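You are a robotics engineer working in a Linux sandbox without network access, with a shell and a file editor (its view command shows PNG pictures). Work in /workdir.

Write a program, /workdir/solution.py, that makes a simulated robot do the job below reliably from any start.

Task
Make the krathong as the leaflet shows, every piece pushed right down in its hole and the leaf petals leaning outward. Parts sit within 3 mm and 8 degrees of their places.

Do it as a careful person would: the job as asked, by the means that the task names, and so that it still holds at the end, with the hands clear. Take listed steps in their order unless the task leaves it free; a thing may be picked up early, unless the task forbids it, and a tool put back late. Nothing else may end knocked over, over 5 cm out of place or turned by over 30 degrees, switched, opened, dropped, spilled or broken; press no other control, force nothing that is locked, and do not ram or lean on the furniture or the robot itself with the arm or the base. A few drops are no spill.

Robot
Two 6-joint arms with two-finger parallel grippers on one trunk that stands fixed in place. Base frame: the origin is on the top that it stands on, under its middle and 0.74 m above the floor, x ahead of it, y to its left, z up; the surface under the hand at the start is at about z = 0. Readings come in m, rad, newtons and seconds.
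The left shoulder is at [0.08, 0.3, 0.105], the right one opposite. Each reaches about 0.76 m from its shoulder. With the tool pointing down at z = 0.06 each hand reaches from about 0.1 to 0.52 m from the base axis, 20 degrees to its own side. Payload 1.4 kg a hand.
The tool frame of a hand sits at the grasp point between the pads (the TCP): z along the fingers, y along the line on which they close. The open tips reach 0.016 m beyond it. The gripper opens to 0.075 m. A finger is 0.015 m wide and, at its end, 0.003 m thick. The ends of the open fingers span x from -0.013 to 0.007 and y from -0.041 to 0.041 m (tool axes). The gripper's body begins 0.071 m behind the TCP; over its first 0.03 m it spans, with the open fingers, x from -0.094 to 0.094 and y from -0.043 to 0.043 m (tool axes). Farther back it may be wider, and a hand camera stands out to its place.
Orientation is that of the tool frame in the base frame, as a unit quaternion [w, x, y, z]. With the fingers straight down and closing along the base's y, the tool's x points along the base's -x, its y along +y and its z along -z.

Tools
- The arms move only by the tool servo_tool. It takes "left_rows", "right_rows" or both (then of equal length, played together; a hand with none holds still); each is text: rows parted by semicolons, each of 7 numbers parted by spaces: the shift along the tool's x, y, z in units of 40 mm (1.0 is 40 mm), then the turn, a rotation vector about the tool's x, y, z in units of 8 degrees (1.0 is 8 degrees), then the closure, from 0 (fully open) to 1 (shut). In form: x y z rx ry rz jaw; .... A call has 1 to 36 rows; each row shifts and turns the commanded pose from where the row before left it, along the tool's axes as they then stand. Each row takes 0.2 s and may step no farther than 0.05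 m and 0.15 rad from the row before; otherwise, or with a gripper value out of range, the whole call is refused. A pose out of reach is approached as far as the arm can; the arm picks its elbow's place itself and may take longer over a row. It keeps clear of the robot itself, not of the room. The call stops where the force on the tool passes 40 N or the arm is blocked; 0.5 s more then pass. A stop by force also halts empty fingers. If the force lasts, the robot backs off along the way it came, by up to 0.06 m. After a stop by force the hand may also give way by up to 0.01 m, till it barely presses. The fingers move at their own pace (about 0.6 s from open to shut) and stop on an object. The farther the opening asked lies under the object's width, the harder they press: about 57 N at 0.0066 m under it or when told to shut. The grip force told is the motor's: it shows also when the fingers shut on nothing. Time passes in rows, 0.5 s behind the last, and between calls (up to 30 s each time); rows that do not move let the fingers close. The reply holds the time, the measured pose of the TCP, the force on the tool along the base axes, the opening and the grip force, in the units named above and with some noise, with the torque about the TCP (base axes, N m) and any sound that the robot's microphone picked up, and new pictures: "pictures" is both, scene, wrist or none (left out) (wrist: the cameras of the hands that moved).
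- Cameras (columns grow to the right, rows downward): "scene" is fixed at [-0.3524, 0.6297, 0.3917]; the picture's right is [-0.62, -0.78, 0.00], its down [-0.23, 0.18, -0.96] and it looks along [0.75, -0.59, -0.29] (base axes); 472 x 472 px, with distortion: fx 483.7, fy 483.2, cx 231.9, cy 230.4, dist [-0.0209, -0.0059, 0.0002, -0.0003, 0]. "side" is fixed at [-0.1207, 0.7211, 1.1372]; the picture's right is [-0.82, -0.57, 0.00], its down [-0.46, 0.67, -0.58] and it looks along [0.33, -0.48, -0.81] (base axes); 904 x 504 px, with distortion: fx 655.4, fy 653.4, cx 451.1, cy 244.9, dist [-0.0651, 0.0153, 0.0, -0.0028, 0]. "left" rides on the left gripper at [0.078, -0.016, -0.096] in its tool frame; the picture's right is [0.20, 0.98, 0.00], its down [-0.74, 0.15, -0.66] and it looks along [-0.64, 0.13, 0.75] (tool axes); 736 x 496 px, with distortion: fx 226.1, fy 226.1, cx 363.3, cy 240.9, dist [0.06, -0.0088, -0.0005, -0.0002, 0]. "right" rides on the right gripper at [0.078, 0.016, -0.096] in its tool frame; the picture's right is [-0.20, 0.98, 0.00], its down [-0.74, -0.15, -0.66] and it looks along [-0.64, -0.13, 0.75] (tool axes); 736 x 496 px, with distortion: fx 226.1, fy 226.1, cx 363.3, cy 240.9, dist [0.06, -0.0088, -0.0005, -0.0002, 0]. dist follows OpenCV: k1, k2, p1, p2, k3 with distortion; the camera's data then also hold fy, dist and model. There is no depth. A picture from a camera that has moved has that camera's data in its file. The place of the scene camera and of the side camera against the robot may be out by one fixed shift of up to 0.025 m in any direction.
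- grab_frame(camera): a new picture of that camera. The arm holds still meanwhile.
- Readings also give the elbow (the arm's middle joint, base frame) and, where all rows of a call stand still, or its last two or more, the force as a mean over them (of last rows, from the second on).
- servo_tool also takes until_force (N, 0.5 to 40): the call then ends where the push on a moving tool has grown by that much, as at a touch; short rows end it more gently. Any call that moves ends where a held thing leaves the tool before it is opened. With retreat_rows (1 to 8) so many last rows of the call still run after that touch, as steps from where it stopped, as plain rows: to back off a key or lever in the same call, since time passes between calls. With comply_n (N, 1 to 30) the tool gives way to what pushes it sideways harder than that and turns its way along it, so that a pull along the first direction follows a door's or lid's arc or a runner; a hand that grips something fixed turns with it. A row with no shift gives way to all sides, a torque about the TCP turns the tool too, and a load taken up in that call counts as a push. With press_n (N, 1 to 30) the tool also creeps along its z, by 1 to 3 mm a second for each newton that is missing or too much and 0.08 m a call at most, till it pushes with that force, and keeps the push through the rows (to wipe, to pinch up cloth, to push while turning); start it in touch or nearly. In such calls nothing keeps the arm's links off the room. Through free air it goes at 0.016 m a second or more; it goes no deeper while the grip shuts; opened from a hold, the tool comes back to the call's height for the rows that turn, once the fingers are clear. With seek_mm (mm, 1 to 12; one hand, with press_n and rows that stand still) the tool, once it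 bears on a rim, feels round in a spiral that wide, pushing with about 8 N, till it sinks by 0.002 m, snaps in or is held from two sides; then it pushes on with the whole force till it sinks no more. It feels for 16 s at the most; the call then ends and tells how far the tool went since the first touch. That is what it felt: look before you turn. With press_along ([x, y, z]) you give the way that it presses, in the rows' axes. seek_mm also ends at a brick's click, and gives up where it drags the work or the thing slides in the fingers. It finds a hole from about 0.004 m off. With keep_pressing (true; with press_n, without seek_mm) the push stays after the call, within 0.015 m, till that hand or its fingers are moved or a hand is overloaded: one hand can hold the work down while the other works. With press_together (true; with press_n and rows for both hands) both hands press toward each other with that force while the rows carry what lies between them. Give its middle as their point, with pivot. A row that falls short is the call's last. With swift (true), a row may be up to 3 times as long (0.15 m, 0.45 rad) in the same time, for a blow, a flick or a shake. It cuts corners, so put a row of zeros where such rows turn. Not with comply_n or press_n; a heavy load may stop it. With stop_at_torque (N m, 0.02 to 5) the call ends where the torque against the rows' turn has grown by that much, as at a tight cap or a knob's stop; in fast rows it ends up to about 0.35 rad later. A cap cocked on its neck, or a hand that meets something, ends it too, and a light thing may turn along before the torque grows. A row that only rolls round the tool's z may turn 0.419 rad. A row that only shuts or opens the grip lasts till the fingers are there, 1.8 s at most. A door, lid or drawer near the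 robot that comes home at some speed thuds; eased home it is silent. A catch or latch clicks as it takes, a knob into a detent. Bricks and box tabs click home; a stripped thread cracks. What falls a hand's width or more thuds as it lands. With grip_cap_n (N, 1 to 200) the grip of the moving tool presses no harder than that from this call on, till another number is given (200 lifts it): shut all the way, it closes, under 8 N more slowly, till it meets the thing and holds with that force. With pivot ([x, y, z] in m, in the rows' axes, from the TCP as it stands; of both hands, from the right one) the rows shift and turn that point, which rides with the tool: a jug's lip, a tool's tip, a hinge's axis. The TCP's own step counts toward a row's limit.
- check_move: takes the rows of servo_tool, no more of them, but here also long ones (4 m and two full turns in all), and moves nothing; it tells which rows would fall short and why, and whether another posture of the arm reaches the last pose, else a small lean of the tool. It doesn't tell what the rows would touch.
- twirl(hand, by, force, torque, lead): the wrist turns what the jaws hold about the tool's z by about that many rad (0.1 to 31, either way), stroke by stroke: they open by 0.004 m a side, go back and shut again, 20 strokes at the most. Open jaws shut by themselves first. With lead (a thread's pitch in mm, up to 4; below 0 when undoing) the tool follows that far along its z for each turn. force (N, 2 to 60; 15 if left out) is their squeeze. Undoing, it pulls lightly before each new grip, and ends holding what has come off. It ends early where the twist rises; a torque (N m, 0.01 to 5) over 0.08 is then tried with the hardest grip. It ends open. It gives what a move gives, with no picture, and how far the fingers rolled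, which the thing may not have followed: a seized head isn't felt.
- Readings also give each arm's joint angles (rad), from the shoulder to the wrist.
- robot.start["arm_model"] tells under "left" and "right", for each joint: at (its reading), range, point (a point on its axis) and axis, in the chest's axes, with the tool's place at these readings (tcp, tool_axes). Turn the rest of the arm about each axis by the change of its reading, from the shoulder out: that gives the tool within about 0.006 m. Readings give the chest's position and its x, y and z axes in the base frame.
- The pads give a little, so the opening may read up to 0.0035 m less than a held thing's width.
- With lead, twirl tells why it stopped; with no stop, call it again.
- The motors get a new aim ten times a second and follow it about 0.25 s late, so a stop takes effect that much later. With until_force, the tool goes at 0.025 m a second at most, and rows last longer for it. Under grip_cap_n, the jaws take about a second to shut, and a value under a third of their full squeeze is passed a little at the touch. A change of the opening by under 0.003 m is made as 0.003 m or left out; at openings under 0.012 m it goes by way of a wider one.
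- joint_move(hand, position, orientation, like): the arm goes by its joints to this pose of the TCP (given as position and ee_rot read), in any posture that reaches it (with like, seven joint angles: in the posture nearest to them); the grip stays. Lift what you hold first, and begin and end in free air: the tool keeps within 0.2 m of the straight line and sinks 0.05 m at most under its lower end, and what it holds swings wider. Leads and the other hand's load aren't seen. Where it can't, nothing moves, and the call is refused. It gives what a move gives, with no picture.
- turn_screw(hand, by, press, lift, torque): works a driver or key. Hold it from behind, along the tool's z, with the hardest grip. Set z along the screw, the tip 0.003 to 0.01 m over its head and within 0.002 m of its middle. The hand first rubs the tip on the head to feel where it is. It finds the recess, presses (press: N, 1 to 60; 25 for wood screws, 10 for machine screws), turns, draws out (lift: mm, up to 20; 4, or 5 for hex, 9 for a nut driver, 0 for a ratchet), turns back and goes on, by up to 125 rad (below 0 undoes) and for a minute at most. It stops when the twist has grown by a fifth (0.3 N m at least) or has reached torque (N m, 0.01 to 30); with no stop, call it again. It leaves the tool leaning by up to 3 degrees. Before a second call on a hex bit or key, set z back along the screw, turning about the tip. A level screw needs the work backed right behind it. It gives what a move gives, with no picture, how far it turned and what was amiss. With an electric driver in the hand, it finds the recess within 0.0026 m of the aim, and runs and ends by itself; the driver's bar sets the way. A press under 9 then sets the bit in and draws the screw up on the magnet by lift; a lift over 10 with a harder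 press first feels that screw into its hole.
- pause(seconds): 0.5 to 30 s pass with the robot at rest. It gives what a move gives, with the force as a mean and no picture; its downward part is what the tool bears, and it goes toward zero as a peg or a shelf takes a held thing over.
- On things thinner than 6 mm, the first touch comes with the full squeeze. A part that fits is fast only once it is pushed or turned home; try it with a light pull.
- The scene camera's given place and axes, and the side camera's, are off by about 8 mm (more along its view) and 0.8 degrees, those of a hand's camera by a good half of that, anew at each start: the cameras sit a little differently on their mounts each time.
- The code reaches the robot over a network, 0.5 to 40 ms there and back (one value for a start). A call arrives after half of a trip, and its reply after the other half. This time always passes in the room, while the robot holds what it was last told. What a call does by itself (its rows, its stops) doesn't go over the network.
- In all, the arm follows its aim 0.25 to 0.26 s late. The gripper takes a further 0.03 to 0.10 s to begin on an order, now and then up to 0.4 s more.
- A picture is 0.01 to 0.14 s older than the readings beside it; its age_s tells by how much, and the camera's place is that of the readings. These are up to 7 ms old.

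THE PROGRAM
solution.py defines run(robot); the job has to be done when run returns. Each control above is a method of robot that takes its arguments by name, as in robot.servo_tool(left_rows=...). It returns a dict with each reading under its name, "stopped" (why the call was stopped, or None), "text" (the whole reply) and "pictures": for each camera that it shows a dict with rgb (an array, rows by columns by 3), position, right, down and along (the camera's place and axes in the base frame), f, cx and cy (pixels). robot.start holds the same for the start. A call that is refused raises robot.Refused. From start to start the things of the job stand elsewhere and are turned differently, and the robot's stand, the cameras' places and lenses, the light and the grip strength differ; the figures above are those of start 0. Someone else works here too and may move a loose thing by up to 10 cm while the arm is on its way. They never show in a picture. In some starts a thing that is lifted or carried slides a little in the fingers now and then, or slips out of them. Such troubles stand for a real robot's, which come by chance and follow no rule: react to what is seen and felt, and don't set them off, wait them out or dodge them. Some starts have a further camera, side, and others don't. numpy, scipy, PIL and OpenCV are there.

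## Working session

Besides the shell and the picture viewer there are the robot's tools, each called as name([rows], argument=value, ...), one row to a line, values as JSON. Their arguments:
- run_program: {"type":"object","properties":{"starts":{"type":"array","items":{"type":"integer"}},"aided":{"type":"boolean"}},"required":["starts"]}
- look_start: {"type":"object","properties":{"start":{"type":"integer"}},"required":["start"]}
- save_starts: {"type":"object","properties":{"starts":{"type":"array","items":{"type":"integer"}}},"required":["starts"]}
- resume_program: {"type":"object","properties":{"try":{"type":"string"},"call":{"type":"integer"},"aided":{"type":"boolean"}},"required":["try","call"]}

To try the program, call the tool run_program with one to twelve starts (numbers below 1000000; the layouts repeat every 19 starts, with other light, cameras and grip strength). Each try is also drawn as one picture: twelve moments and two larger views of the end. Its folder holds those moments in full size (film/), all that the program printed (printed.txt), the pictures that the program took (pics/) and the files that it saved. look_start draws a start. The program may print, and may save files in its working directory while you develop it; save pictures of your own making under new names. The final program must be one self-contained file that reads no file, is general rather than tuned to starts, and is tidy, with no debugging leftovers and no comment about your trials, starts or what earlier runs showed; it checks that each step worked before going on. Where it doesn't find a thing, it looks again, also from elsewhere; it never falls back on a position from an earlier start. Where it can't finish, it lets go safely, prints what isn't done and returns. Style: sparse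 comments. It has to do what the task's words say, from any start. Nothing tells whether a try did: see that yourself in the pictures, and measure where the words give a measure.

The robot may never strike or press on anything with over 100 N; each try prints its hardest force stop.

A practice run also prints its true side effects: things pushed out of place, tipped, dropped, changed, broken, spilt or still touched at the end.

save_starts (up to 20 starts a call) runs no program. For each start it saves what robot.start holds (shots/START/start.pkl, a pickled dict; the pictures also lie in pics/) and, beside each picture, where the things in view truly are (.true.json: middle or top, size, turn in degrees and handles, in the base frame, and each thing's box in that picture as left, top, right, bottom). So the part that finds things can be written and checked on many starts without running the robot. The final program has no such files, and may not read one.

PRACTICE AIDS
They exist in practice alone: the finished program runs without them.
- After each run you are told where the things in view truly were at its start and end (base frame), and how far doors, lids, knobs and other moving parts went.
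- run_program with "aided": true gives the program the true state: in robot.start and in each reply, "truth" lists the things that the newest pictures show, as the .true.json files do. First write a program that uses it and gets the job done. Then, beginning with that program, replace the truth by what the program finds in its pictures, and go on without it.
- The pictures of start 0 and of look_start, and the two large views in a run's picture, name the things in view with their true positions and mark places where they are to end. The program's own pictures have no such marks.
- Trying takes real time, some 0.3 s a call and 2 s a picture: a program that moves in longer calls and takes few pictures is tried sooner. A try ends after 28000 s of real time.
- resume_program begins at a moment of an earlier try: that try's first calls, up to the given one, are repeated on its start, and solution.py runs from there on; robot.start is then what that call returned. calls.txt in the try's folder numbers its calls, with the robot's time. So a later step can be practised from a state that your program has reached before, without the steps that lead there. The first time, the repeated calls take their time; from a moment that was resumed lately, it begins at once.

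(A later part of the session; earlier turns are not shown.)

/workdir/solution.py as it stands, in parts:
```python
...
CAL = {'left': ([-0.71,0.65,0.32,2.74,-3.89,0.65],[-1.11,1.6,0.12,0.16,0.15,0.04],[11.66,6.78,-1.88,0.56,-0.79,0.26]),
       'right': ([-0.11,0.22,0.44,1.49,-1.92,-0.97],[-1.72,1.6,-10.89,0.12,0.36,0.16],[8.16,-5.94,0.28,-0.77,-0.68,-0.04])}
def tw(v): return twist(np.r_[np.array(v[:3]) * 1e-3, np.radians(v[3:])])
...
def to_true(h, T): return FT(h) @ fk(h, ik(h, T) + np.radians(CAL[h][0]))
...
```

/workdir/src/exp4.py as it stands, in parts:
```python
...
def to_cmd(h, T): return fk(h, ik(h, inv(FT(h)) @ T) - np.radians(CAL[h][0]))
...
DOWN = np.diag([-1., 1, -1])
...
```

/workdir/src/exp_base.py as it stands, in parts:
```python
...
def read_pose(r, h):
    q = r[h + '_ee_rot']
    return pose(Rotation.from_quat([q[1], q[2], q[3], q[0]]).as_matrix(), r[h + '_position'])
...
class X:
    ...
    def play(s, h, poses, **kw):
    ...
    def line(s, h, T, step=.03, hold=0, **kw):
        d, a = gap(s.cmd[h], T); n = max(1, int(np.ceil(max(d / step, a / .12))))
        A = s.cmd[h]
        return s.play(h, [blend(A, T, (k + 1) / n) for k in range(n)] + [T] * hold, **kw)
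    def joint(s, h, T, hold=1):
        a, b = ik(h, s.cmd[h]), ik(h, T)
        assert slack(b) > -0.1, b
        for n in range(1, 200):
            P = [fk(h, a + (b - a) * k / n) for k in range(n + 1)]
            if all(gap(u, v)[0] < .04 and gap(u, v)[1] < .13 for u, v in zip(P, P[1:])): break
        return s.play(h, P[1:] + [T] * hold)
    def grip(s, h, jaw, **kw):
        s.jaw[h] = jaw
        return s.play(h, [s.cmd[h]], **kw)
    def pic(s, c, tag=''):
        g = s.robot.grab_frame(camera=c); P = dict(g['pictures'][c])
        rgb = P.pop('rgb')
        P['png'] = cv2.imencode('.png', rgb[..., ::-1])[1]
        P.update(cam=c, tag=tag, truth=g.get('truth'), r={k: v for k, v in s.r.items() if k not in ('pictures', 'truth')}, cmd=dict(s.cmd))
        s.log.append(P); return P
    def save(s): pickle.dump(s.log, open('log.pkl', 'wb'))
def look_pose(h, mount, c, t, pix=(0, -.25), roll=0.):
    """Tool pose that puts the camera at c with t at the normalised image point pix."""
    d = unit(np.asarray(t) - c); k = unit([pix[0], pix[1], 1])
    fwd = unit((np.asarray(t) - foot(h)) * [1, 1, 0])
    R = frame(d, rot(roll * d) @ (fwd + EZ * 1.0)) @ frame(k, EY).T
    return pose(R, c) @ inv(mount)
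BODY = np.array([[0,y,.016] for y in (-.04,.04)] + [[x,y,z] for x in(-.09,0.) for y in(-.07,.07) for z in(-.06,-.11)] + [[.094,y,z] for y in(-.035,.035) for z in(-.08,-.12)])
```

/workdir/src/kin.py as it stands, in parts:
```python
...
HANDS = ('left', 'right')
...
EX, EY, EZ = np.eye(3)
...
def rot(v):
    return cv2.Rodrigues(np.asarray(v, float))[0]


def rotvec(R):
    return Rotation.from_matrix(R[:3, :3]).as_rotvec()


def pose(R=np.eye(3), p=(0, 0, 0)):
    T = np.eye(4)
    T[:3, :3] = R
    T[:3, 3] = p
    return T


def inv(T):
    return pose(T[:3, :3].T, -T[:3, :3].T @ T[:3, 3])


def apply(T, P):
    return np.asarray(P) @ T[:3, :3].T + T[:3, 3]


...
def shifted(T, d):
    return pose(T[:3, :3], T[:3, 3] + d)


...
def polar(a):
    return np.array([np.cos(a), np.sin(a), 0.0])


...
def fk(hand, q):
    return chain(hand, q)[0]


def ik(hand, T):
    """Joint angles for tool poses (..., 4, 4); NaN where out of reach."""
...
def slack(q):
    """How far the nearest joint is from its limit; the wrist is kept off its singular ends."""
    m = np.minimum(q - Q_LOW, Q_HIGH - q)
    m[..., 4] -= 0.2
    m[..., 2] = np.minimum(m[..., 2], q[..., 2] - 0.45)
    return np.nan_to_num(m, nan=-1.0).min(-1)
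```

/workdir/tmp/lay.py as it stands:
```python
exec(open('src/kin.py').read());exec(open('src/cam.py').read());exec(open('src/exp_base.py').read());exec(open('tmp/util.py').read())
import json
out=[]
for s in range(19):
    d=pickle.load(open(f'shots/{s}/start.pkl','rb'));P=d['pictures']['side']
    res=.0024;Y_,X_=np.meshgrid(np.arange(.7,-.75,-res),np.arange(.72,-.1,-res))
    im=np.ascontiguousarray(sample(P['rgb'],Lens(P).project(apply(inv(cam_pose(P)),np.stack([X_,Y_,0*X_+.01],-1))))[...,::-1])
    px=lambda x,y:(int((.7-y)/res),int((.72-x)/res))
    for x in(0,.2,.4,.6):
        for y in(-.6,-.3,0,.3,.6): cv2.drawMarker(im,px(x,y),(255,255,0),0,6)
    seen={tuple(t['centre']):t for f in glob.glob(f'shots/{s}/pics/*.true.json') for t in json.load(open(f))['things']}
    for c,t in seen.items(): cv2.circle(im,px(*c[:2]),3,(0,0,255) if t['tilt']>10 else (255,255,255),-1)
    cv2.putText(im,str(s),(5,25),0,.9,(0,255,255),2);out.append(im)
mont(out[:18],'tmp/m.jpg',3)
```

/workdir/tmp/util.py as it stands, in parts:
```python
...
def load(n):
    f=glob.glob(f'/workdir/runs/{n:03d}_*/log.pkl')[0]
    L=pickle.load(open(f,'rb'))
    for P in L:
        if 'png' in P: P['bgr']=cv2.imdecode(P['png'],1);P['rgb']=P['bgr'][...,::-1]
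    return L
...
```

View /workdir/tmp/m2.jpg

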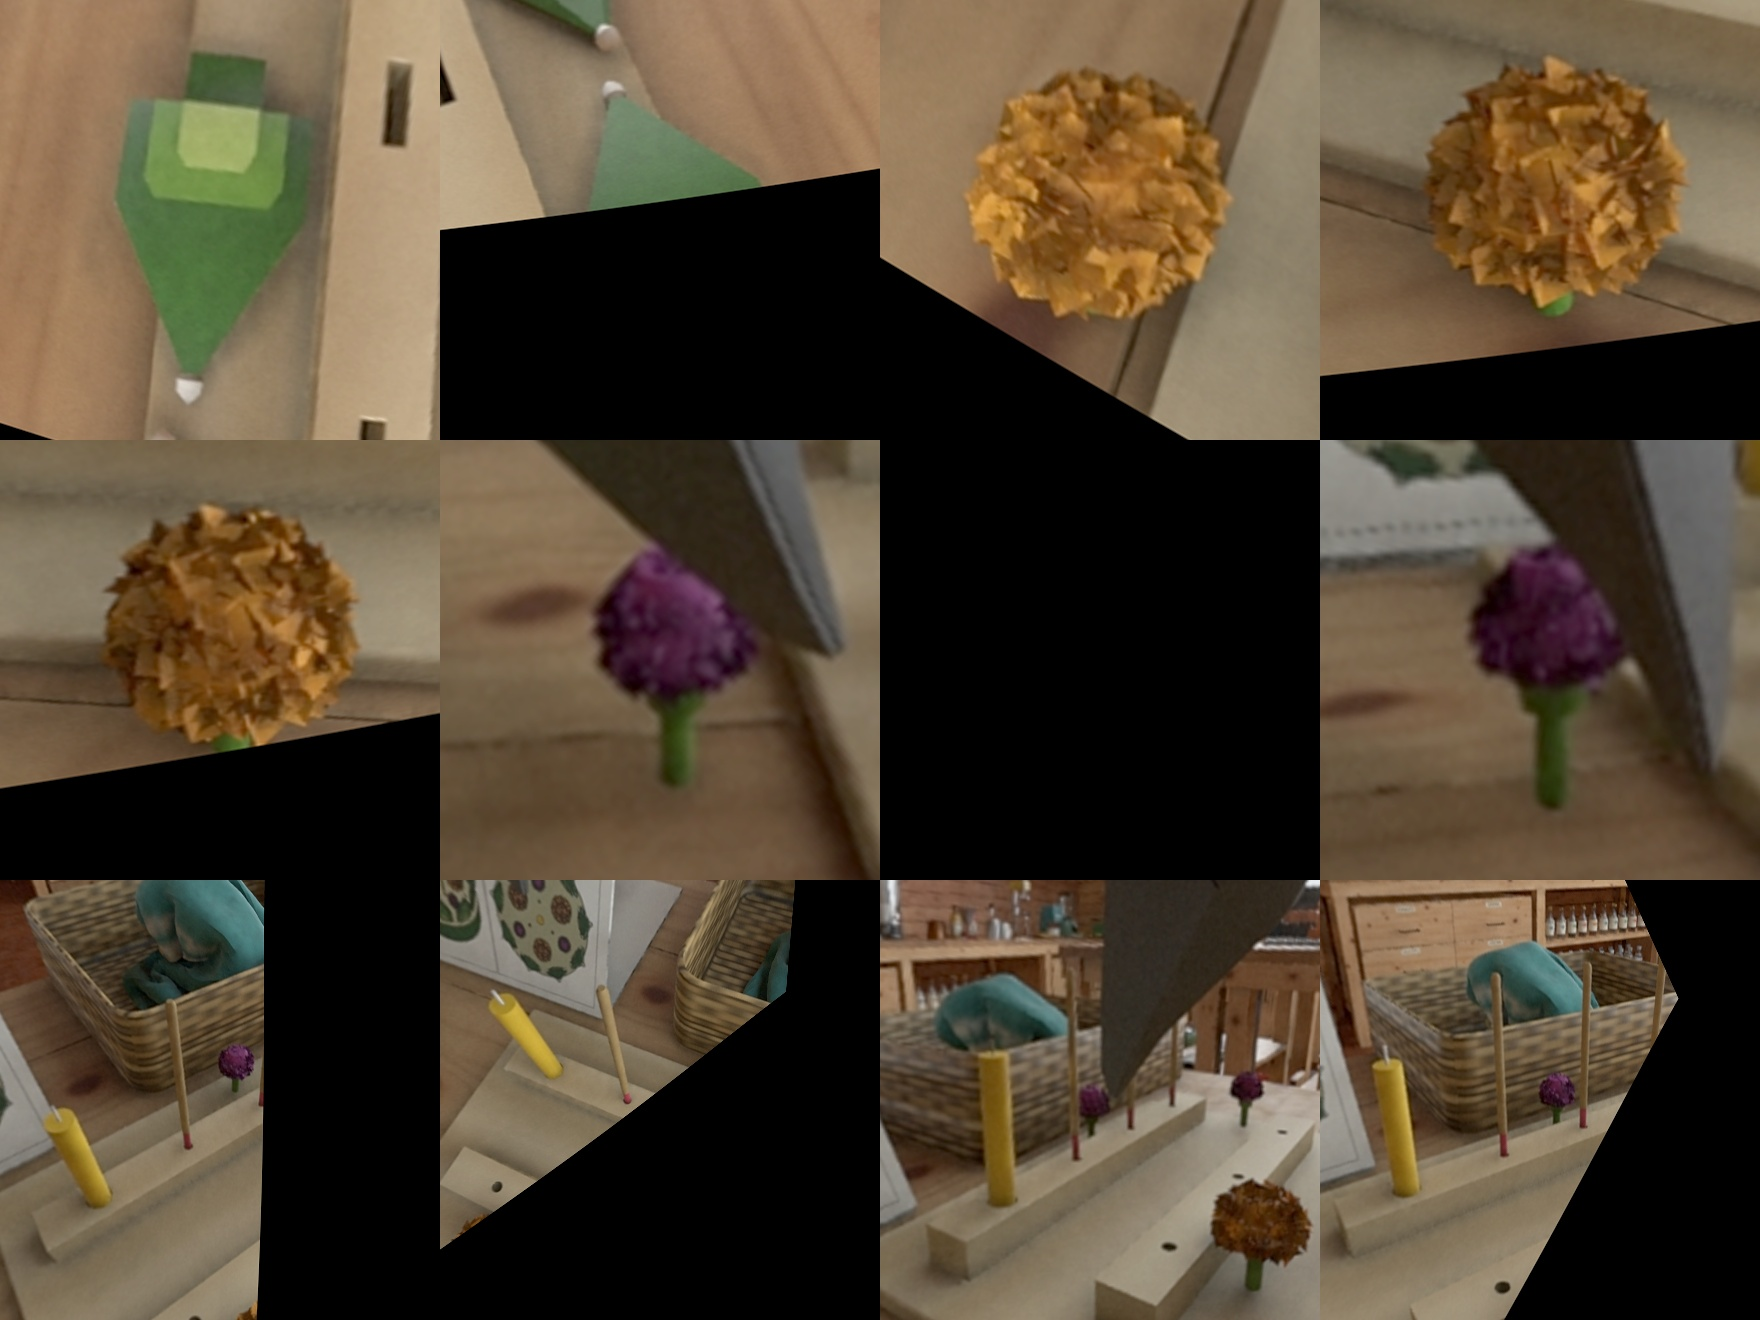

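```bash
cd /workdir; cp tmp/m.jpg tmp/m_pet.jpg; python3 tmp/lay.py; python3 -c "
import cv2;i=cv2.imread('tmp/m.jpg');print(i.shape)"
```

```text
(2052, 1815, 3)
```

View /workdir/tmp/m.jpg

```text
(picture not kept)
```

```bash
cd /workdir; cat > tmp/t_fr.py <<'E'
exec(open('src/kin.py').read());exec(open('src/cam.py').read());exec(open('src/exp_base.py').read());exec(open('tmp/util.py').read())
L=load(3);prev={}
for P in L[:44]:
    h=P['cam'];q=ik(h,read_pose(P['r'],h));c=ik(h,P['cmd'][h]);d=np.sign(q-prev.get(h,q));prev[h]=q
    if h=='left': print(np.round((q-c)*1e3,1),d.astype(int),(1e3*(read_pose(P['r'],h)[:3,3]-P['cmd'][h][:3,3])).round(1))
print(L[0]['r'].keys()); print(L[0]['r']['text'][:1500])
E
python3 tmp/t_fr.py; cat src/exp2.py; cat runs/002*/printed.txt | head -60
```

```text
[  0.8 -10.2   9.7  -3.4  -4.2   2.3] [0 0 0 0 0 0] [-1.8  0.1  1.1]
[-2.9 -8.3 12.4 -5.9 -0.4  2.7] [ 1  1 -1  1 -1 -1] [-0.1  1.9  0.1]
[-0.1  9.  -6.   8.6  0.7 -9.9] [-1 -1  1 -1 -1  1] [-0.   0.4 -2.3]
[-2.1  3.8 -5.7  0.5 -6.9  0.9] [ 1 -1  1  1  1  1] [ 0.3 -1.2  0.2]
[  4.6  -0.  -11.7   6.4   4.7   4.1] [-1  1 -1  1 -1 -1] [-0.7 -1.4  3.3]
[-4.3  2.6 -1.6  5.3 -0.2 -7.9] [-1 -1  1 -1 -1  1] [ 0.2  1.6 -0.6]
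[-7.9 -1.9  0.7 -5.2 -5.7  1.2] [ 1  1 -1  1  1 -1] [2.  1.2 0.7]
[-5.   1.9  5.1 -6.7  3.6 -2.1] [ 1 -1  1  1 -1 -1] [ 2.   1.6 -2.2]
[-1.9  7.5 -7.2  9.  -0.9  5.1] [ 1 -1  1 -1  1 -1] [-0.   0.5 -0.5]
[ -7.8  -4.7  -1.1   0.4  -9.1 -10.1] [ 1  1 -1  1  1  1] [0.9 1.8 2.1]
[-3.8  4.5  1.  -1.9 -5.4  2.6] [ 1 -1  1 -1  1 -1] [ 0.5 -0.1 -1.8]
[-6.5  1.  -5.1  0.7 -2.3 -0.9] [-1 -1  1 -1 -1 -1] [1.6 0.6 1.7]
[ -3.1  -7.5  14.6 -12.1  -4.   -5.2] [ 1  1 -1  1  1  1] [ 0.1  0.9 -1.6]
[-4.  -4.1  3.   2.3  1.5 -3.7] [ 1  1 -1 -1 -1  1] [0.8 2.1 0.6]
[ 6.8 -1.8  3.5  1.6  9.  -1.6] [-1 -1  1 -1 -1  1] [-1.7  0.2 -1.1]
[-0.9 -4.8  9.4 -1.6  1.2  0.2] [-1  1 -1 -1 -1 -1] [-1.1  1.4 -1. ]
[  0.8   9.9 -12.7   5.6  -1.7   1.1] [-1 -1  1  1 -1 -1] [ 1.2 -1.4  0.4]
[-2.5  5.7 -0.6  0.  -0.9 -8. ] [ 1 -1  1 -1  1  1] [ 0.8  0.4 -2. ]
[-1.8 -0.4 -2.8 -1.4 -3.5  6.3] [ 1  1 -1  1  1 -1] [ 0.5 -0.8  0.7]
[-3.4  5.6 -2.9  0.6 -4.2  5. ] [ 1 -1  1  1  1 -1] [ 0.6 -0.3 -1.7]
[ 2.4  2.4 -5.3 -4.4  3.6 -0.6] [-1 -1 -1  1 -1  1] [ 1.7 -0.9  0.3]
[-5.5  3.8 -3.2  4.3 -6.5  1. ] [ 1 -1  1 -1  1  1] [ 0.8  0.6 -0.7]
dict_keys(['stopped', 'text', 'time_s', 'left_position', 'left_ee_rot', 'left_ft_force', 'left_moment', 'left_grip_width', 'left_gripper_force', 'left_joint angles', 'left_elbow', 'right_position', 'right_ee_rot', 'right_ft_force', 'right_moment', 'right_grip_width', 'right_gripper_force', 'right_joint angles', 'right_elbow', "left joints allow a turn about the tool's z of", 'chest position', 'chest axes'])
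time_s: 6.2
left_position: [0.3745, 0.0857, 0.149]
left_ee_rot: [0.105, 0.445, 0.888, 0.053]
left_ft_force: [0.2, 0.0, 0.2]
left_moment: [-0.02, 0.02, 0.02]
left_grip_width: 0.0749
left_gripper_force: 0.1
left_joint angles: [0.693, 0.429, 0.0, 1.204, 1.326, 1.721, -0.25]
left_elbow: [0.1601, 0.217, 0.345]
right_position: [0.4075, -0.4077, 0.2373]
right_ee_rot: [0.261, 0.144, 0.954, -0.039]
right_ft_force: [0.5, 0.1, 0.8]
right_moment: [0.0, -0.01, -0.06]
right_grip_width: 0.0749
right_gripper_force: 0.1
right_joint angles: [-0.302, 0.105, 0.0, 1.304, 1.199, 1.569, -0.002]
right_elbow: [0.105, -0.3139, 0.3679]
left joints allow a turn about the tool's z of: [1.745, -2.443]
chest position: [-0.0001, -0.0001, 0.1051]
chest axes: [[1.0, 0.0, 0.0], [0.0, 1.0, 0.0], [0.0, 0.0, 1.0]]
def run(robot):
    x = X(robot); np.set_printoptions(precision=2, suppress=True, linewidth=150)
    base = np.array([t for t in robot.start['truth'] if 'base' in t['name']][0]['centre']) + [0, 0, .02]
    park = {h: fk(h, [-.3, .1, 1.3, 1.2, 1.57, 0]) for h in HANDS}
    for h in HANDS:
        x.joint(h, park[h]); print('park', h, (x.T(h) - park[h])[:3, 3] * 1e3)
    rng = np.random.default_rng(1)
    for h in HANDS:
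        n = 0
        while n < 22:
            az = rng.uniform(-np.pi, np.pi); el = rng.uniform(.55, 1.45); d = rng.uniform(.16, .3)
            c = base + d * (np.cos(el) * polar(az) + np.sin(el) * EZ)
            T = look_pose(h, x.mount[h], c, base, (rng.uniform(-.4, .4), rng.uniform(-.55, -.15)), rng.uniform(-1.5, 1.5))
            q = ik(h, T)
            if slack(q) < .05: continue
            a = ik(h, x.cmd[h])
            B = np.array([apply(fk(h, a + (q - a) * k / 10), BODY) for k in range(11)]).reshape(-1, 3)
            if B[:, 2].min() < .12 or B[:, 0].max() > .53 or (B[:, 1] * SIDE[h]).min() < -.22: continue
            x.joint(h, T); x.pic(h, 'base'); n += 1
            print(h, q, 'dq deg', np.degrees(x.q(h) - q), 'dp', (x.T(h) - T)[:3, 3] * 1e3)
        x.joint(h, park[h])
    h = 'left'
    T = pose(rot(-.6 * EZ) @ rot(-.3 * EY) @ np.diag([-1., 1, -1]), base + [0, .02, .07])
    x.joint(h, shifted(T, [0, 0, .03])); x.line(h, T)
    def show(tag): print(tag, 'cmd', (x.cmd[h] - T)[:3, 3] * 1e3, 'meas', (x.T(h) - T)[:3, 3] * 1e3, np.degrees(rotvec(x.T(h) @ inv(T))), x.r[h + '_ft_force'], x.r['time_s'])
    show('arr')
    for k in range(3): x.play(h, [x.cmd[h]] * 2); show('zero')
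    for ax in range(3):
        for sg in [1] * 6 + [-1] * 12 + [1] * 6:
            x.play(h, [shifted(x.cmd[h], np.eye(3)[ax] * .001 * sg)]); show('step')
    x.save()
['Refused', 'start']
[{'name': 'krathong base', 'centre': [0.363, 0.012, 0.02], 'size': [0.183, 0.186, 0.04], 'yaw': -91.0, 'tilt': 0, 'foot_top_z': [0.0, 0.04]}, {'name': 'marigold flower', 'centre': [0.325, -0.245, 0.032], 'size': [0.037, 0.037, 0.045], 'yaw': -85.0, 'tilt': 0, 'foot_top_z': [0.009, 0.054]}, {'name': 'marigold flower', 'centre': [0.27, -0.305, 0.035], 'size': [0.037, 0.037, 0.045], 'yaw': -90.0, 'tilt': 0, 'foot_top_z': [0.012, 0.057]}, {'name': 'marigold flower', 'centre': [0.202, -0.343, 0.023], 'size': [0.037, 0.037, 0.045], 'yaw': 17.0, 'tilt': 0, 'foot_top_z': [0.0, 0.045]}, {'name': 'globe amaranth flower', 'centre': [0.335, -0.129, 0.022], 'size': [0.025, 0.025, 0.043], 'yaw': -157.0, 'tilt': 0, 'foot_top_z': [0.0, 0.043]}, {'name': 'globe amaranth flower', 'centre': [0.474, -0.338, 0.031], 'size': [0.025, 0.025, 0.043], 'yaw': -66.0, 'tilt': 0, 'foot_top_z': [0.009, 0.052]}, {'name': 'globe amaranth flower', 'centre': [0.397, -0.434, 0.031], 'size': [0.025, 0.025, 0.043], 'yaw': -14.0, 'tilt': 0, 'foot_top_z': [0.009, 0.052]}, {'name': 'folded leaf petal', 'centre': [0.141, 0.356, 0.004], 'size': [0.047, 0.025, 0.087], 'yaw': 114.0, 'tilt': 78, 'foot_top_z': [-0.018, 0.026]}, {'name': 'folded leaf petal', 'centre': [0.21, 0.261, 0.013], 'size': [0.047, 0.025, 0.087], 'yaw': -178.0, 'tilt': 78, 'foot_top_z': [-0.009, 0.035]}, {'name': 'folded leaf petal', 'centre': [0.216, 0.162, 0.016], 'size': [0.047, 0.025, 0.087], 'yaw': -170.0, 'tilt': 107, 'foot_top_z': [-0.009, 0.04]}, {'name': 'folded leaf petal', 'centre': [0.339, 0.382, 0.056], 'size': [0.047, 0.025, 0.087], 'yaw': -87.0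, 'tilt': 0, 'foot_top_z': [0.012, 0.099]}, {'name': 'folded leaf petal', 'centre': [0.343, 0.297, 0.056], 'size': [0.047, 0.025, 0.087], 'yaw': -87.0, 'tilt': 0, 'foot_top_z': [0.012, 0.099]}, {'name': 'folded leaf petal', 'centre': [0.341, 0.155, 0.024], 'size': [0.047, 0.025, 0.087], 'yaw': -12.0, 'tilt': 49, 'foot_top_z': [-0.014, 0.061]}, {'name': 'folded leaf petal', 'centre': [0.424, 0.386, 0.056], 'size': [0.047, 0.025, 0.087], 'yaw': -87.0, 'tilt': 0, 'foot_top_z': [0.012, 0.099]}, {'name': 'folded leaf petal', 'centre': [0.483, 0.322, 0.012], 'size': [0.047, 0.025, 0.087], 'yaw': 141.0, 'tilt': 118, 'foot_top_z': [-0.025, 0.05]}, {'name': 'folded leaf petal', 'centre': [0.38, 0.185, 0.016], 'size': [0.047, 0.025, 0.087], 'yaw': -162.0, 'tilt': 107, 'foot_top_z': [-0.009, 0.04]}]
time_s: 2.6
left_position: [0.3981, 0.2956, 0.1113]
left_ee_rot: [-0.008, 0.002, 1.0, -0.004]
left_ft_force: [0.0, 0.0, -0.2]
left_mean force: [-0.19, -0.12, -0.16]
left_moment: [-0.03, -0.04, -0.03]
left_grip_width: 0.0749
left_gripper_force: 0.0
left_joint angles: [0.009, 0.447, 0.0, 1.333, 1.377, 1.562, 0.005]
left_elbow: [0.1941, 0.2992, 0.3429]
right_position: [0.3986, -0.2962, 0.119]
right_ee_rot: [-0.014, -0.001, 1.0, 0.002]
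right_ft_force: [-0.9, 0.0, 0.2]
right_mean force: [0.18, -0.07, -0.16]
right_moment: [0.0, -0.01, 0.02]
right_grip_width: 0.0749
right_gripper_force: 0.1
right_joint angles: [0.009, 0.463, 0.0, 1.283, 1.424, 1.566, 0.007]
right_elbow: [0.1981, -0.2989, 0.3409]
chest position: [-0.0001, -0.0001, 0.1051]
chest axes: [[1.0, 0.0, 0.0], [0.0, 1.0, 0.0], [0.0, 0.0, 1.0]]
refused it found no way there; nothing moved
refused it found no way there; nothing moved
CMD left [0.46, 0.08, 0.2] [ 0.216  0.085  0.973 -0.019]
time_s: 3.7
left_position: [0.4593, 0.0775, 0.2014]
left_ee_rot: [0.218, 0.089, 0.972, -0.021]
left_ft_force: [-6.2, 2.9, -4.1]
left_moment: [-0.04, -0.06, -0.03]
left_grip_width: 0.0749
left_gripper_force: 0.1
left_joint angles: [0.532, 0.627, 0.0, 0.691, 1.405, 1.716, 0.319]
left_elbow: [0.2109, 0.211, 0.319]
right_position: [0.3985, -0.2966, 0.1191]
right_ee_rot: [-0.014, 0.0, 1.0, 0.002]
right_ft_force: [1.1, -0.2, 1.1]
right_moment: [0.02, -0.02, 0.03]
right_grip_width: 0.0749
right_gripper_force: 0.0
right_joint angles: [0.007, 0.463, 0.0, 1.283, 1.424, 1.566, 0.007]
right_elbow: [0.1981, -0.2989, 0.3409]
chest position: [-0.0001, -0.0001, 0.1051]
chest axes: [[1.0, 0.0, 0.0], [0.0, 1.0, 0.0], [0.0, 0.0, 1.0]]
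taken
CMD left [0.48, 0.05, 0.18] [0.301 0.    0.954 0.   ]
time_s: 4.6
left_position: [0.4803, 0.05, 0.1744]
left_ee_rot: [0.293, 0.003, 0.956, 0.004]
left_ft_force: [-0.3, 0.7, -0.6]
left_moment: [0.02, 0.08, -0.04]
left_grip_width: 0.0749
left_gripper_force: 0.1
left_joint angles: [0.606, 0.586, 0.0, 0.916, 1.134, 1.901, 0.515]
left_elbow: [0.1961, 0.206, 0.325]
right_position: [0.3986, -0.2964, 0.1191]
right_ee_rot: [-0.014, 0.0, 1.0, 0.002]
right_ft_force: [0.6, -0.1, 0.7]
right_moment: [0.01, -0.02, -0.04]
```

```bash
cd /workdir; cat > src/exp5.py <<'E'
def run(robot):
    x = X(robot); np.set_printoptions(precision=1, suppress=True, linewidth=150)
    park = {h: fk(h, [-.3, .1, 1.3, 1.2, 1.57, 0]) for h in HANDS}
    for h in HANDS: x.joint(h, park[h])
    h = 'right'
    T0 = to_cmd(h, pose(rot(.8 * EZ) @ rot(-.3 * EY) @ DOWN, [.34, -.02, .11]))
    x.joint(h, shifted(T0, [0, 0, .02])); x.line(h, T0)
    rng = np.random.default_rng(0)
    def err(T): return (x.T(h) - T)[:3, 3] * 1e3
    S = np.array([1, 1, -1.4, .8, -1, 1])
    modes = {'A': [.016 * (-.8) ** k for k in range(10)],
             'B': [.012 * (-1) ** k * (1 - k / 8) for k in range(8)],
             'C': [.012 * (-1) ** (k // 2) * (1 - (k // 2) / 6) for k in range(12)],
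             'D': [.012 * (-1) ** k * (1 - k / 20) for k in range(20)],
             'E': [.02 * (-1) ** k * (1 - k / 14) for k in range(14)]}
    for name, amp in modes.items():
        E0, E1, Q = [], [], []
        for i in range(10):
            T = shifted(T0, rng.normal(0, .006, 3)); q = ik(h, T)
            x.play(h, [T]); E0.append(err(T))
            x.play(h, [fk(h, q + a * S) for a in amp] + [T]); E1.append(err(T)); Q.append((ik(h, x.T(h)) - q) * 1e3)
        print(name, 'before', np.mean(E0, 0), np.std(E0, 0), 'after', np.mean(E1, 0), np.std(E1, 0).round(2), 'q', np.mean(Q, 0), np.std(Q, 0))
    x.grip(h, 1); x.line(h, T0, hold=2); print('free', err(T0), x.r[h + '_ft_force'])
    for uf in (3, 3, 6):
        x.line(h, shifted(T0, [0, 0, -.075]), step=.005, until_force=uf); print('touch', err(T0), x.r[h + '_ft_force'], x.r['time_s'])
        x.play(h, [x.cmd[h]] * 3); print('rest', err(T0), x.r[h + '_mean force'])
        x.cmd[h] = x.T(h); x.line(h, T0, hold=2); x.play(h, [fk(h, ik(h, T0) + a * S) for a in modes['D']] + [T0]); print('back', err(T0), np.degrees(rotvec(x.T(h) @ inv(T0))))
    print(x.r['text'][:200])
E
head -6 src/exp4.py | head -8 > /dev/null; sed -n 1,7p src/exp4.py > src/cal0.py; cat src/cal0.py | tail -2; cat src/kin.py src/cam.py src/exp_base.py src/cal0.py src/exp5.py > solution.py
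```

```text
def to_true(h, T): return FT(h) @ fk(h, ik(h, T) + np.radians(CAL[h][0]))
DOWN = np.diag([-1., 1, -1])
```

run_program(starts=[0])

```text
start 0: the program ran to its end; ended at 236 s after 118 calls; force stops 0; side effects: none; picture: runs/006_start0/film.png
truly, at the start (base frame, m): krathong base middle [0.363, 0.012, 0.02], turned -91.0 degrees; marigold flower middle [0.325, -0.245, 0.032], turned -85.0 degrees; marigold flower middle [0.27, -0.305, 0.035], turned -90.0 degrees; marigold flower middle [0.202, -0.343, 0.023], turned 17.0 degrees; globe amaranth flower middle [0.335, -0.129, 0.022], turned -157.0 degrees; globe amaranth flower middle [0.474, -0.338, 0.031], turned -66.0 degrees; globe amaranth flower middle [0.397, -0.434, 0.031], turned -14.0 degrees; folded leaf petal middle [0.141, 0.356, 0.004], turned 114.0 degrees; folded leaf petal middle [0.21, 0.261, 0.013], turned -178.0 degrees; folded leaf petal middle [0.216, 0.162, 0.016], turned -170.0 degrees; folded leaf petal middle [0.339, 0.382, 0.056], turned -87.0 degrees; folded leaf petal middle [0.343, 0.297, 0.056], turned -87.0 degrees; folded leaf petal middle [0.341, 0.155, 0.024], turned -12.0 degrees; folded leaf petal middle [0.424, 0.386, 0.056], turned -87.0 degrees; folded leaf petal middle [0.483, 0.322, 0.012], turned 141.0 degrees; folded leaf petal middle [0.38, 0.185, 0.016], turned -162.0 degrees
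truly, at the end (base frame, m): krathong base middle [0.363, 0.012, 0.02], turned -91.0 degrees; marigold flower middle [0.325, -0.245, 0.032], turned -85.0 degrees; marigold flower middle [0.27, -0.305, 0.035], turned -90.0 degrees; marigold flower middle [0.202, -0.343, 0.023], turned 17.0 degrees; globe amaranth flower middle [0.335, -0.129, 0.022], turned -157.0 degrees; globe amaranth flower middle [0.474, -0.338, 0.031], turned -66.0 degrees; globe amaranth flower middle [0.397, -0.434, 0.031], turned -14.0 degrees; folded leaf petal middle [0.141, 0.356, 0.004], turned 114.0 degrees; folded leaf petal middle [0.21, 0.261, 0.013], turned -178.0 degrees; folded leaf petal middle [0.216, 0.162, 0.016], turned -170.0 degrees; folded leaf petal middle [0.339, 0.382, 0.056], turned -87.0 degrees; folded leaf petal middle [0.343, 0.297, 0.056], turned -87.0 degrees; folded leaf petal middle [0.341, 0.155, 0.024], turned -12.0 degrees; folded leaf petal middle [0.424, 0.386, 0.056], turned -87.0 degrees; folded leaf petal middle [0.483, 0.322, 0.012], turned 141.0 degrees; folded leaf petal middle [0.38, 0.185, 0.016], turned -162.0 degrees
A before [ 0.5  0.5 -0.9] [1.3 1.  1.8] after [-0.2  0.2 -0.5] [0.9 0.7 0.9] q [-0.4  1.5 -0.2  0.2 -2.2  1.6] [2.6 1.8 5.  4.3 2.1 2.8]
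B before [ 0.7  0.4 -0.3] [0.5 1.1 2.3] after [ 0.7  0.7 -0.6] [0.4 0.5 1.2] q [-0.5  5.4 -5.2  1.2 -0.3  4. ] [1.5 2.9 4.9 4.3 2.1 1.7]
C before [ 0.8  0.8 -1.2] [0.6 1.  2.5] after [ 0.5  0.6 -0.9] [0.6 0.4 0.7] q [ 0.2  3.8 -1.7 -1.5  1.3  4.5] [1.9 2.3 3.8 2.3 2.2 2. ]
D before [ 0.5  0.8 -1.2] [0.9 1.1 2.4] after [ 0.6  0.8 -1.4] [0.4 0.4 0.5] q [ 0.2  6.2 -3.2 -0.6  1.2  4.7] [1.2 3.  4.9 4.  1.8 2.4]
E before [ 0.5  1.8 -1.8] [1.  1.3 2.1] after [ 0.4  1.4 -1.1] [0.4 0.6 0.8] q [ 1.3  8.  -6.8  1.6  0.5  5.4] [1.4 2.9 3.4 2.6 1.6 2.4]
free [1.3 1.4 2.7] [1.0, -0.1, 1.6]
STOPPED stopped in row 2 (right hand): the force on the tool changed by as much as was asked; the commanded pose now lies on the row's line, as far along as the tool got
touch [1.6 1.6 0.2] [-2.8, -2.6, -0.9] 210.3
rest [1.7 1.7 1.2] [-1.0, -1.32, -0.63]
back [-1.1  0.3  1.3] [-0.3  0.2 -0.1]
STOPPED stopped in row 2 (right hand): the force on the tool changed by as much as was asked; the commanded pose now lies on the row's line, as far along as the tool got
touch [-1.1  0.3  1.3] [-1.5, -0.7, -1.2] 218.2
rest [-1.1  0.4  1.3] [-0.45, -0.72, -0.54]
back [-0.1  1.5 -1.2] [ 0.2  0.2 -0.2]
STOPPED stopped in row 14 (right hand): the force on the tool changed by as much as was asked; the commanded pose now lies on the row's line, as far along as the tool got
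touch [ -1.    0.4 -52.6] [-1.5, -1.7, 0.5] 228.3
rest [ -0.9   0.5 -52.4] [-1.36, -0.59, 0.16]
back [ 1.3  0.1 -1.7] [-0.4 -0.1 -0. ]
time_s: 235.5
left_position: [0.4073, 0.4086, 0.2392]
left_ee_rot: [0.262, -0.145, 0.953, 0.041]
left_ft_force: [0.2, 0.8, 0.2]
left_moment: [-0.01, 0.01, 0.01]
left_grip_width: 0.0749
left_gripper_fo
```

```bash
cd /workdir
cat > src/exp_more.py <<'E'
np.set_printoptions(precision=1, suppress=True, linewidth=170)
S_ = np.array([1, 1, -1.4, .8, -1, 1])
def dither(x, h, T=None):
    T = x.cmd[h] if T is None else T
    q = ik(h, T); x.play(h, [fk(h, q + .012 * (-1) ** k * (1 - k / 8) * S_) for k in range(8)] + [T])
def true(x, h): return to_true(h, x.T(h))
def settle(x, h, T, tol=.0005, n=8):
    for k in range(n):
        e = T[:3, 3] - true(x, h)[:3, 3]
        if np.linalg.norm(e[:2]) < tol and abs(e[2]) < 2.5 * tol: break
        dither(x, h, shifted(x.cmd[h], e * (.8 if k < 2 else .5)))
    return k
def things(x, cam='side'):
    return x.robot.grab_frame(camera=cam)['truth']
def thing(x, name, near, cam='side', keep=None):
    t = x.pic(cam, keep)['truth'] if keep else things(x, cam)
    c = [u for u in t if name in u['name']]
    return min(c, key=lambda u: np.linalg.norm(np.array(u['centre']) - near)) if c else None
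def helper(x, M, h, t, c, pix=(0, -.6)):
    best = max((look_pose(h, M[h], np.array(c), np.array(t), (px, pix[1]), r) for r in np.arange(-3, 3, .1) for px in (-.5, 0, .5)), key=lambda T: min(.2, slack(ik(h, T))) + 3 * min(.1, apply(T, BODY)[:, 2].min()))
    print('helper', slack(ik(h, best)), apply(best, BODY).min(0) * 1e3, apply(best, BODY).max(0) * 1e3)
    x.joint(h, to_cmd(h, best))
E
cat > src/exp6.py <<'E'
def run(robot):
    x = X(robot)
    M = {h: x.mount[h] @ tw(CAL[h][1]) for h in HANDS}
    park = {h: fk(h, [-.3, .1, 1.3, 1.2, 1.57, 0]) for h in HANDS}
    for h in HANDS: x.joint(h, park[h])
    h = 'right'; B = np.array([.363, .012, .04])
    helper(x, M, 'left', B + [-.03, 0, 0], [.30, .19, .14])
    for name, p, hole, up in (('marigold', [.325, -.245, .032], B + .049 * polar(np.radians(179)), .014), ('amaranth', [.335, -.129, .022], B + .054 * polar(np.radians(239)), .013)):
        p = np.array(p); R = rot(.3 * EZ) @ rot(-.15 * EY) @ DOWN
        G = pose(R, p + [0, 0, up])
        x.joint(h, to_cmd(h, shifted(G, [0, 0, .08]))); x.grip(h, .2); x.line(h, to_cmd(h, shifted(G, [0, 0, .04]))); x.pic(h, 'pre'); x.line(h, to_cmd(h, G), step=.01); settle(x, h, G, .001)
        x.pic(h, 'at'); x.grip(h, 1, grip_cap_n=6); x.play(h, [x.cmd[h]] * 3); print(name, 'grip', x.r[h + '_grip_width'], x.r[h + '_gripper_force'])
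        x.pic(h, 'held'); x.line(h, to_cmd(h, shifted(G, [0, 0, .08])), step=.015)
        H = pose(R, hole + [0, 0, .022 + up + .006])
        x.line(h, to_cmd(h, shifted(H, [0, 0, .04]))); x.line(h, to_cmd(h, H), step=.01); settle(x, h, H)
        t = thing(x, name, hole, 'left', 'over'); x.pic(h, 'over'); off = np.array(t['centre']) - true(x, h)[:3, 3]; print('in hand', off * 1e3, t['tilt'], x.r[h + '_grip_width'])
        for d in (.003, .002, .001, 0):
            H = pose(R, hole + [0, d, .0225 + .003] - off); x.line(h, to_cmd(h, H), step=.005); k = settle(x, h, H); print('offset', d, k)
            for s in range(3 if d else 9):
                x.play(h, [shifted(x.cmd[h], [0, 0, -.003])] * 3)
                print('  cmd', (to_true(h, x.cmd[h]) - H)[:3, 3] * 1e3, 'read', (true(x, h) - H)[:3, 3] * 1e3, np.array(x.r[h + '_mean force']), x.r[h + '_grip_width'])
            t = thing(x, name, hole, 'left', 'down'); print('  truth', (np.array(t['centre']) - hole) * 1e3, t['tilt'])
        x.grip(h, .3); x.line(h, to_cmd(h, shifted(H, [0, 0, .05])), step=.01); t = thing(x, name, hole, 'left', 'left'); print('  left at', (np.array(t['centre']) - hole) * 1e3, t['tilt'])
    x.save()
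E
cat src/kin.py src/cam.py src/exp_base.py src/cal0.py src/exp_more.py src/exp6.py > solution.py
```

```text
(no output)
```

run_program(starts=[0], aided=true)

```text
start 0: the program crashed; ended at 37 s after 30 calls; force stops 0; side effects: kr marigold1 is still touched; picture: runs/007_start0/film.png
truly, at the start (base frame, m): krathong base middle [0.363, 0.012, 0.02], turned -91.0 degrees; marigold flower middle [0.325, -0.245, 0.032], turned -85.0 degrees; marigold flower middle [0.27, -0.305, 0.035], turned -90.0 degrees; marigold flower middle [0.202, -0.343, 0.023], turned 17.0 degrees; globe amaranth flower middle [0.335, -0.129, 0.022], turned -157.0 degrees; globe amaranth flower middle [0.474, -0.338, 0.031], turned -66.0 degrees; globe amaranth flower middle [0.397, -0.434, 0.031], turned -14.0 degrees; folded leaf petal middle [0.141, 0.356, 0.004], turned 114.0 degrees; folded leaf petal middle [0.21, 0.261, 0.013], turned -178.0 degrees; folded leaf petal middle [0.216, 0.162, 0.016], turned -170.0 degrees; folded leaf petal middle [0.339, 0.382, 0.056], turned -87.0 degrees; folded leaf petal middle [0.343, 0.297, 0.056], turned -87.0 degrees; folded leaf petal middle [0.341, 0.155, 0.024], turned -12.0 degrees; folded leaf petal middle [0.424, 0.386, 0.056], turned -87.0 degrees; folded leaf petal middle [0.483, 0.322, 0.012], turned 141.0 degrees; folded leaf petal middle [0.38, 0.185, 0.016], turned -162.0 degrees
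truly, at the end (base frame, m): krathong base middle [0.363, 0.012, 0.02], turned -91.0 degrees; marigold flower middle [0.32, -0.001, 0.149], turned -85.0 degrees; marigold flower middle [0.27, -0.305, 0.035], turned -90.0 degrees; marigold flower middle [0.202, -0.343, 0.023], turned 17.0 degrees; globe amaranth flower middle [0.335, -0.129, 0.022], turned -157.0 degrees; globe amaranth flower middle [0.474, -0.338, 0.031], turned -66.0 degrees; globe amaranth flower middle [0.397, -0.434, 0.031], turned -14.0 degrees; folded leaf petal middle [0.141, 0.356, 0.004], turned 114.0 degrees; folded leaf petal middle [0.21, 0.261, 0.013], turned -178.0 degrees; folded leaf petal middle [0.216, 0.162, 0.016], turned -170.0 degrees; folded leaf petal middle [0.339, 0.382, 0.056], turned -87.0 degrees; folded leaf petal middle [0.343, 0.297, 0.056], turned -87.0 degrees; folded leaf petal middle [0.341, 0.155, 0.024], turned -12.0 degrees; folded leaf petal middle [0.424, 0.386, 0.056], turned -87.0 degrees; folded leaf petal middle [0.483, 0.322, 0.012], turned 141.0 degrees; folded leaf petal middle [0.38, 0.185, 0.016], turned -162.0 degrees
helper 0.24044643206372368 [255.7  46.2 101.9] [419.6 219.9 302. ]
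marigold grip 0.03 6.3
in hand [  2.   -1.5 -13.1] 1 0.03
Traceback (most recent call last):
  File "solution.py", line 282, in run
    H = pose(R, hole + [0, d, .0225 + .003] - off); x.line(h, to_cmd(h, H), step=.005); k = settle(x, h, H); print('offset', d, k)
                                                                                            ~~~~~~^^^^^^^^^
  File "solution.py", line 253, in settle
    dither(x, h, shifted(x.cmd[h], e * (.8 if k < 2 else .5)))
    ~~~~~~^^^^^^^^^^^^^^^^^^^^^^^^^^^^^^^^^^^^^^^^^^^^^^^^^^^^
  File "solution.py", line 247, in dither
    q = ik(h, T); x.play(h, [fk(h, q + .012 * (-1) ** k * (1 - k / 8) * S_) for k in range(8)] + [T])
                  ~~~~~~^^^^^^^^^^^^^^^^^^^^^^^^^^^^^^^^^^^^^^^^^^^^^^^^^^^^^^^^^^^^^^^^^^^^^^^^^^^^^
  File "solution.py", line 204, in play
    s.r = s.robot.servo_tool(**{h + '_rows': '; '.join(rows)}, **kw)
          ~~~~~~~~~~~~~~~~~~^^^^^^^^^^^^^^^^^^^^^^^^^^^^^^^^^^^^^^^^
Refused: row 1 steps farther than a row can; nothing moved
```

```bash
cd /workdir; cut -c1-260 runs/007*/calls.txt | tail -18
```

```text
12 19.9 s grab_frame
13 22.4 s servo_tool
14 23.6 s servo_tool
15 23.6 s grab_frame
16 25.3 s servo_tool
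17 27.6 s servo_tool
18 28.6 s servo_tool
19 29.3 s servo_tool
20 30.0 s servo_tool
21 30.7 s servo_tool
22 31.4 s servo_tool
23 32.1 s servo_tool
24 32.9 s servo_tool
25 33.6 s servo_tool
26 34.3 s servo_tool
27 34.3 s grab_frame
28 34.3 s grab_frame
29 37.5 s servo_tool
```

View /workdir/runs/007_start0/film.png

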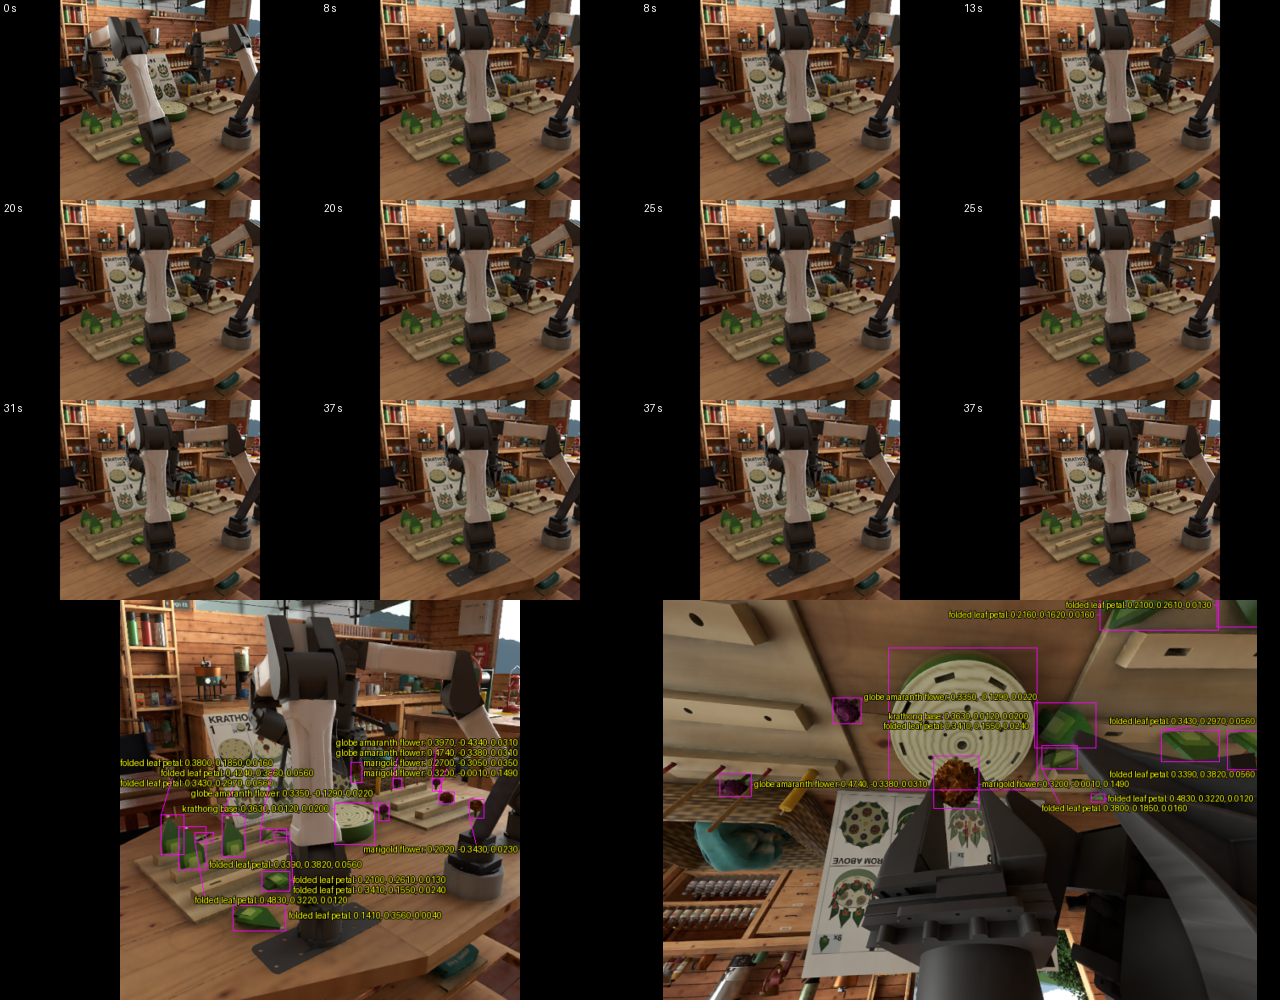

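```bash
cd /workdir; cat > src/exp7.py <<'E'
def run(robot):
    import os
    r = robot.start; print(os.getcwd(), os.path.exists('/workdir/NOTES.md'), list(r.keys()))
    c = robot.check_move(right_rows='0 0 1 0 0 0 1; 0 0 .5 0 0 0 1'); print(c)
    r = robot.servo_tool(right_rows='0 0 .3 0 0 0 1; 0 0 .3 0 0 0 1; 0 0 .3 0 0 0 1'); print({k: v for k, v in r.items() if not k.startswith(('left_', 'right_', 'text'))}); print(r['text'][:100], r['text'][-500:])
E
cp src/exp7.py solution.py
```

```text
(no output)
```

resume_program(try="007_start0", call=18)

```text
start 0: the program ran to its end; ended at 29 s after 2 calls; force stops 0; side effects: kr marigold1 is still touched; picture: runs/008_start0/film.png
truly, at the start (base frame, m): krathong base middle [0.363, 0.012, 0.02], turned -91.0 degrees; marigold flower middle [0.325, -0.245, 0.032], turned -85.0 degrees; marigold flower middle [0.27, -0.305, 0.035], turned -90.0 degrees; marigold flower middle [0.202, -0.343, 0.023], turned 17.0 degrees; globe amaranth flower middle [0.335, -0.129, 0.022], turned -157.0 degrees; globe amaranth flower middle [0.474, -0.338, 0.031], turned -66.0 degrees; globe amaranth flower middle [0.397, -0.434, 0.031], turned -14.0 degrees; folded leaf petal middle [0.141, 0.356, 0.004], turned 114.0 degrees; folded leaf petal middle [0.21, 0.261, 0.013], turned -178.0 degrees; folded leaf petal middle [0.216, 0.162, 0.016], turned -170.0 degrees; folded leaf petal middle [0.339, 0.382, 0.056], turned -87.0 degrees; folded leaf petal middle [0.343, 0.297, 0.056], turned -87.0 degrees; folded leaf petal middle [0.341, 0.155, 0.024], turned -12.0 degrees; folded leaf petal middle [0.424, 0.386, 0.056], turned -87.0 degrees; folded leaf petal middle [0.483, 0.322, 0.012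], turned 141.0 degrees; folded leaf petal middle [0.38, 0.185, 0.016], turned -162.0 degrees
truly, at the end (base frame, m): krathong base middle [0.363, 0.012, 0.02], turned -91.0 degrees; marigold flower middle [0.319, 0.003, 0.106], turned -86.0 degrees; marigold flower middle [0.27, -0.305, 0.035], turned -90.0 degrees; marigold flower middle [0.202, -0.343, 0.023], turned 17.0 degrees; globe amaranth flower middle [0.335, -0.129, 0.022], turned -157.0 degrees; globe amaranth flower middle [0.474, -0.338, 0.031], turned -66.0 degrees; globe amaranth flower middle [0.397, -0.434, 0.031], turned -14.0 degrees; folded leaf petal middle [0.141, 0.356, 0.004], turned 114.0 degrees; folded leaf petal middle [0.21, 0.261, 0.013], turned -178.0 degrees; folded leaf petal middle [0.216, 0.162, 0.016], turned -170.0 degrees; folded leaf petal middle [0.339, 0.382, 0.056], turned -87.0 degrees; folded leaf petal middle [0.343, 0.297, 0.056], turned -87.0 degrees; folded leaf petal middle [0.341, 0.155, 0.024], turned -12.0 degrees; folded leaf petal middle [0.424, 0.386, 0.056], turned -87.0 degrees; folded leaf petal middle [0.483, 0.322, 0.012], turned 141.0 degrees; folded leaf petal middle [0.38, 0.185, 0.016], turned -162.0 degrees
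/workdir/runs/008_start0 True ['stopped', 'text', 'time_s', 'left_position', 'left_ee_rot', 'left_ft_force', 'left_moment', 'left_grip_width', 'left_gripper_force', 'left_joint angles', 'left_elbow', 'right_position', 'right_ee_rot', 'right_ft_force', 'right_moment', 'right_grip_width', 'right_gripper_force', 'right_joint angles', 'right_elbow', 'right hand out of reach, approached as far as the arm can', "right joints allow a turn about the tool's z of", 'chest position', 'chest axes', 'pictures', 'arm_model']
{'stopped': None, 'text': 'right hand would fall short: row 1, 2 (row 1: the arm would meet the other arm; short by 0.039 m and 0.0 rad; no clear posture reaches the last pose from here; it does with the tool turned by [0.244, 0.454, 0.07] rad about the base axes)', 'right hand would fall short': 'row 1, 2 (row 1: the arm would meet the other arm; short by 0.039 m and 0.0 rad; no clear posture reaches the last pose from here; it does with the tool turned by [0.244, 0.454, 0.07] rad about the base axes)', 'pictures': {}}
{'stopped': None, 'time_s': 29.3, 'right hand out of reach, approached as far as the arm can': 'row 1 (row 1: the arm would meet the other arm; short by 0.012 m and 0.0 rad)', "right joints allow a turn about the tool's z of": [1.396, 0.0], 'chest position': [-0.0001, -0.0001, 0.1051], 'chest axes': [[1.0, 0.0, 0.0], [0.0, 1.0, 0.0], [0.0, 0.0, 1.0]], 'pictures': {}}
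time_s: 29.3
left_position: [0.3084, 0.0626, 0.1499]
left_ee_rot: [0.235, 0.61, 0.621, -0.432]
left_ 1.5, 2.5]
right_moment: [0.25, 0.04, -0.12]
right_grip_width: 0.03
right_gripper_force: 6.4
right_joint angles: [0.862, 0.529, 0.0, 1.141, 1.309, 1.677, 0.593]
right_elbow: [0.16, -0.184, 0.333]
right hand out of reach, approached as far as the arm can: row 1 (row 1: the arm would meet the other arm; short by 0.012 m and 0.0 rad)
right joints allow a turn about the tool's z of: [1.396, 0.0]
chest position: [-0.0001, -0.0001, 0.1051]
chest axes: [[1.0, 0.0, 0.0], [0.0, 1.0, 0.0], [0.0, 0.0, 1.0]]
```

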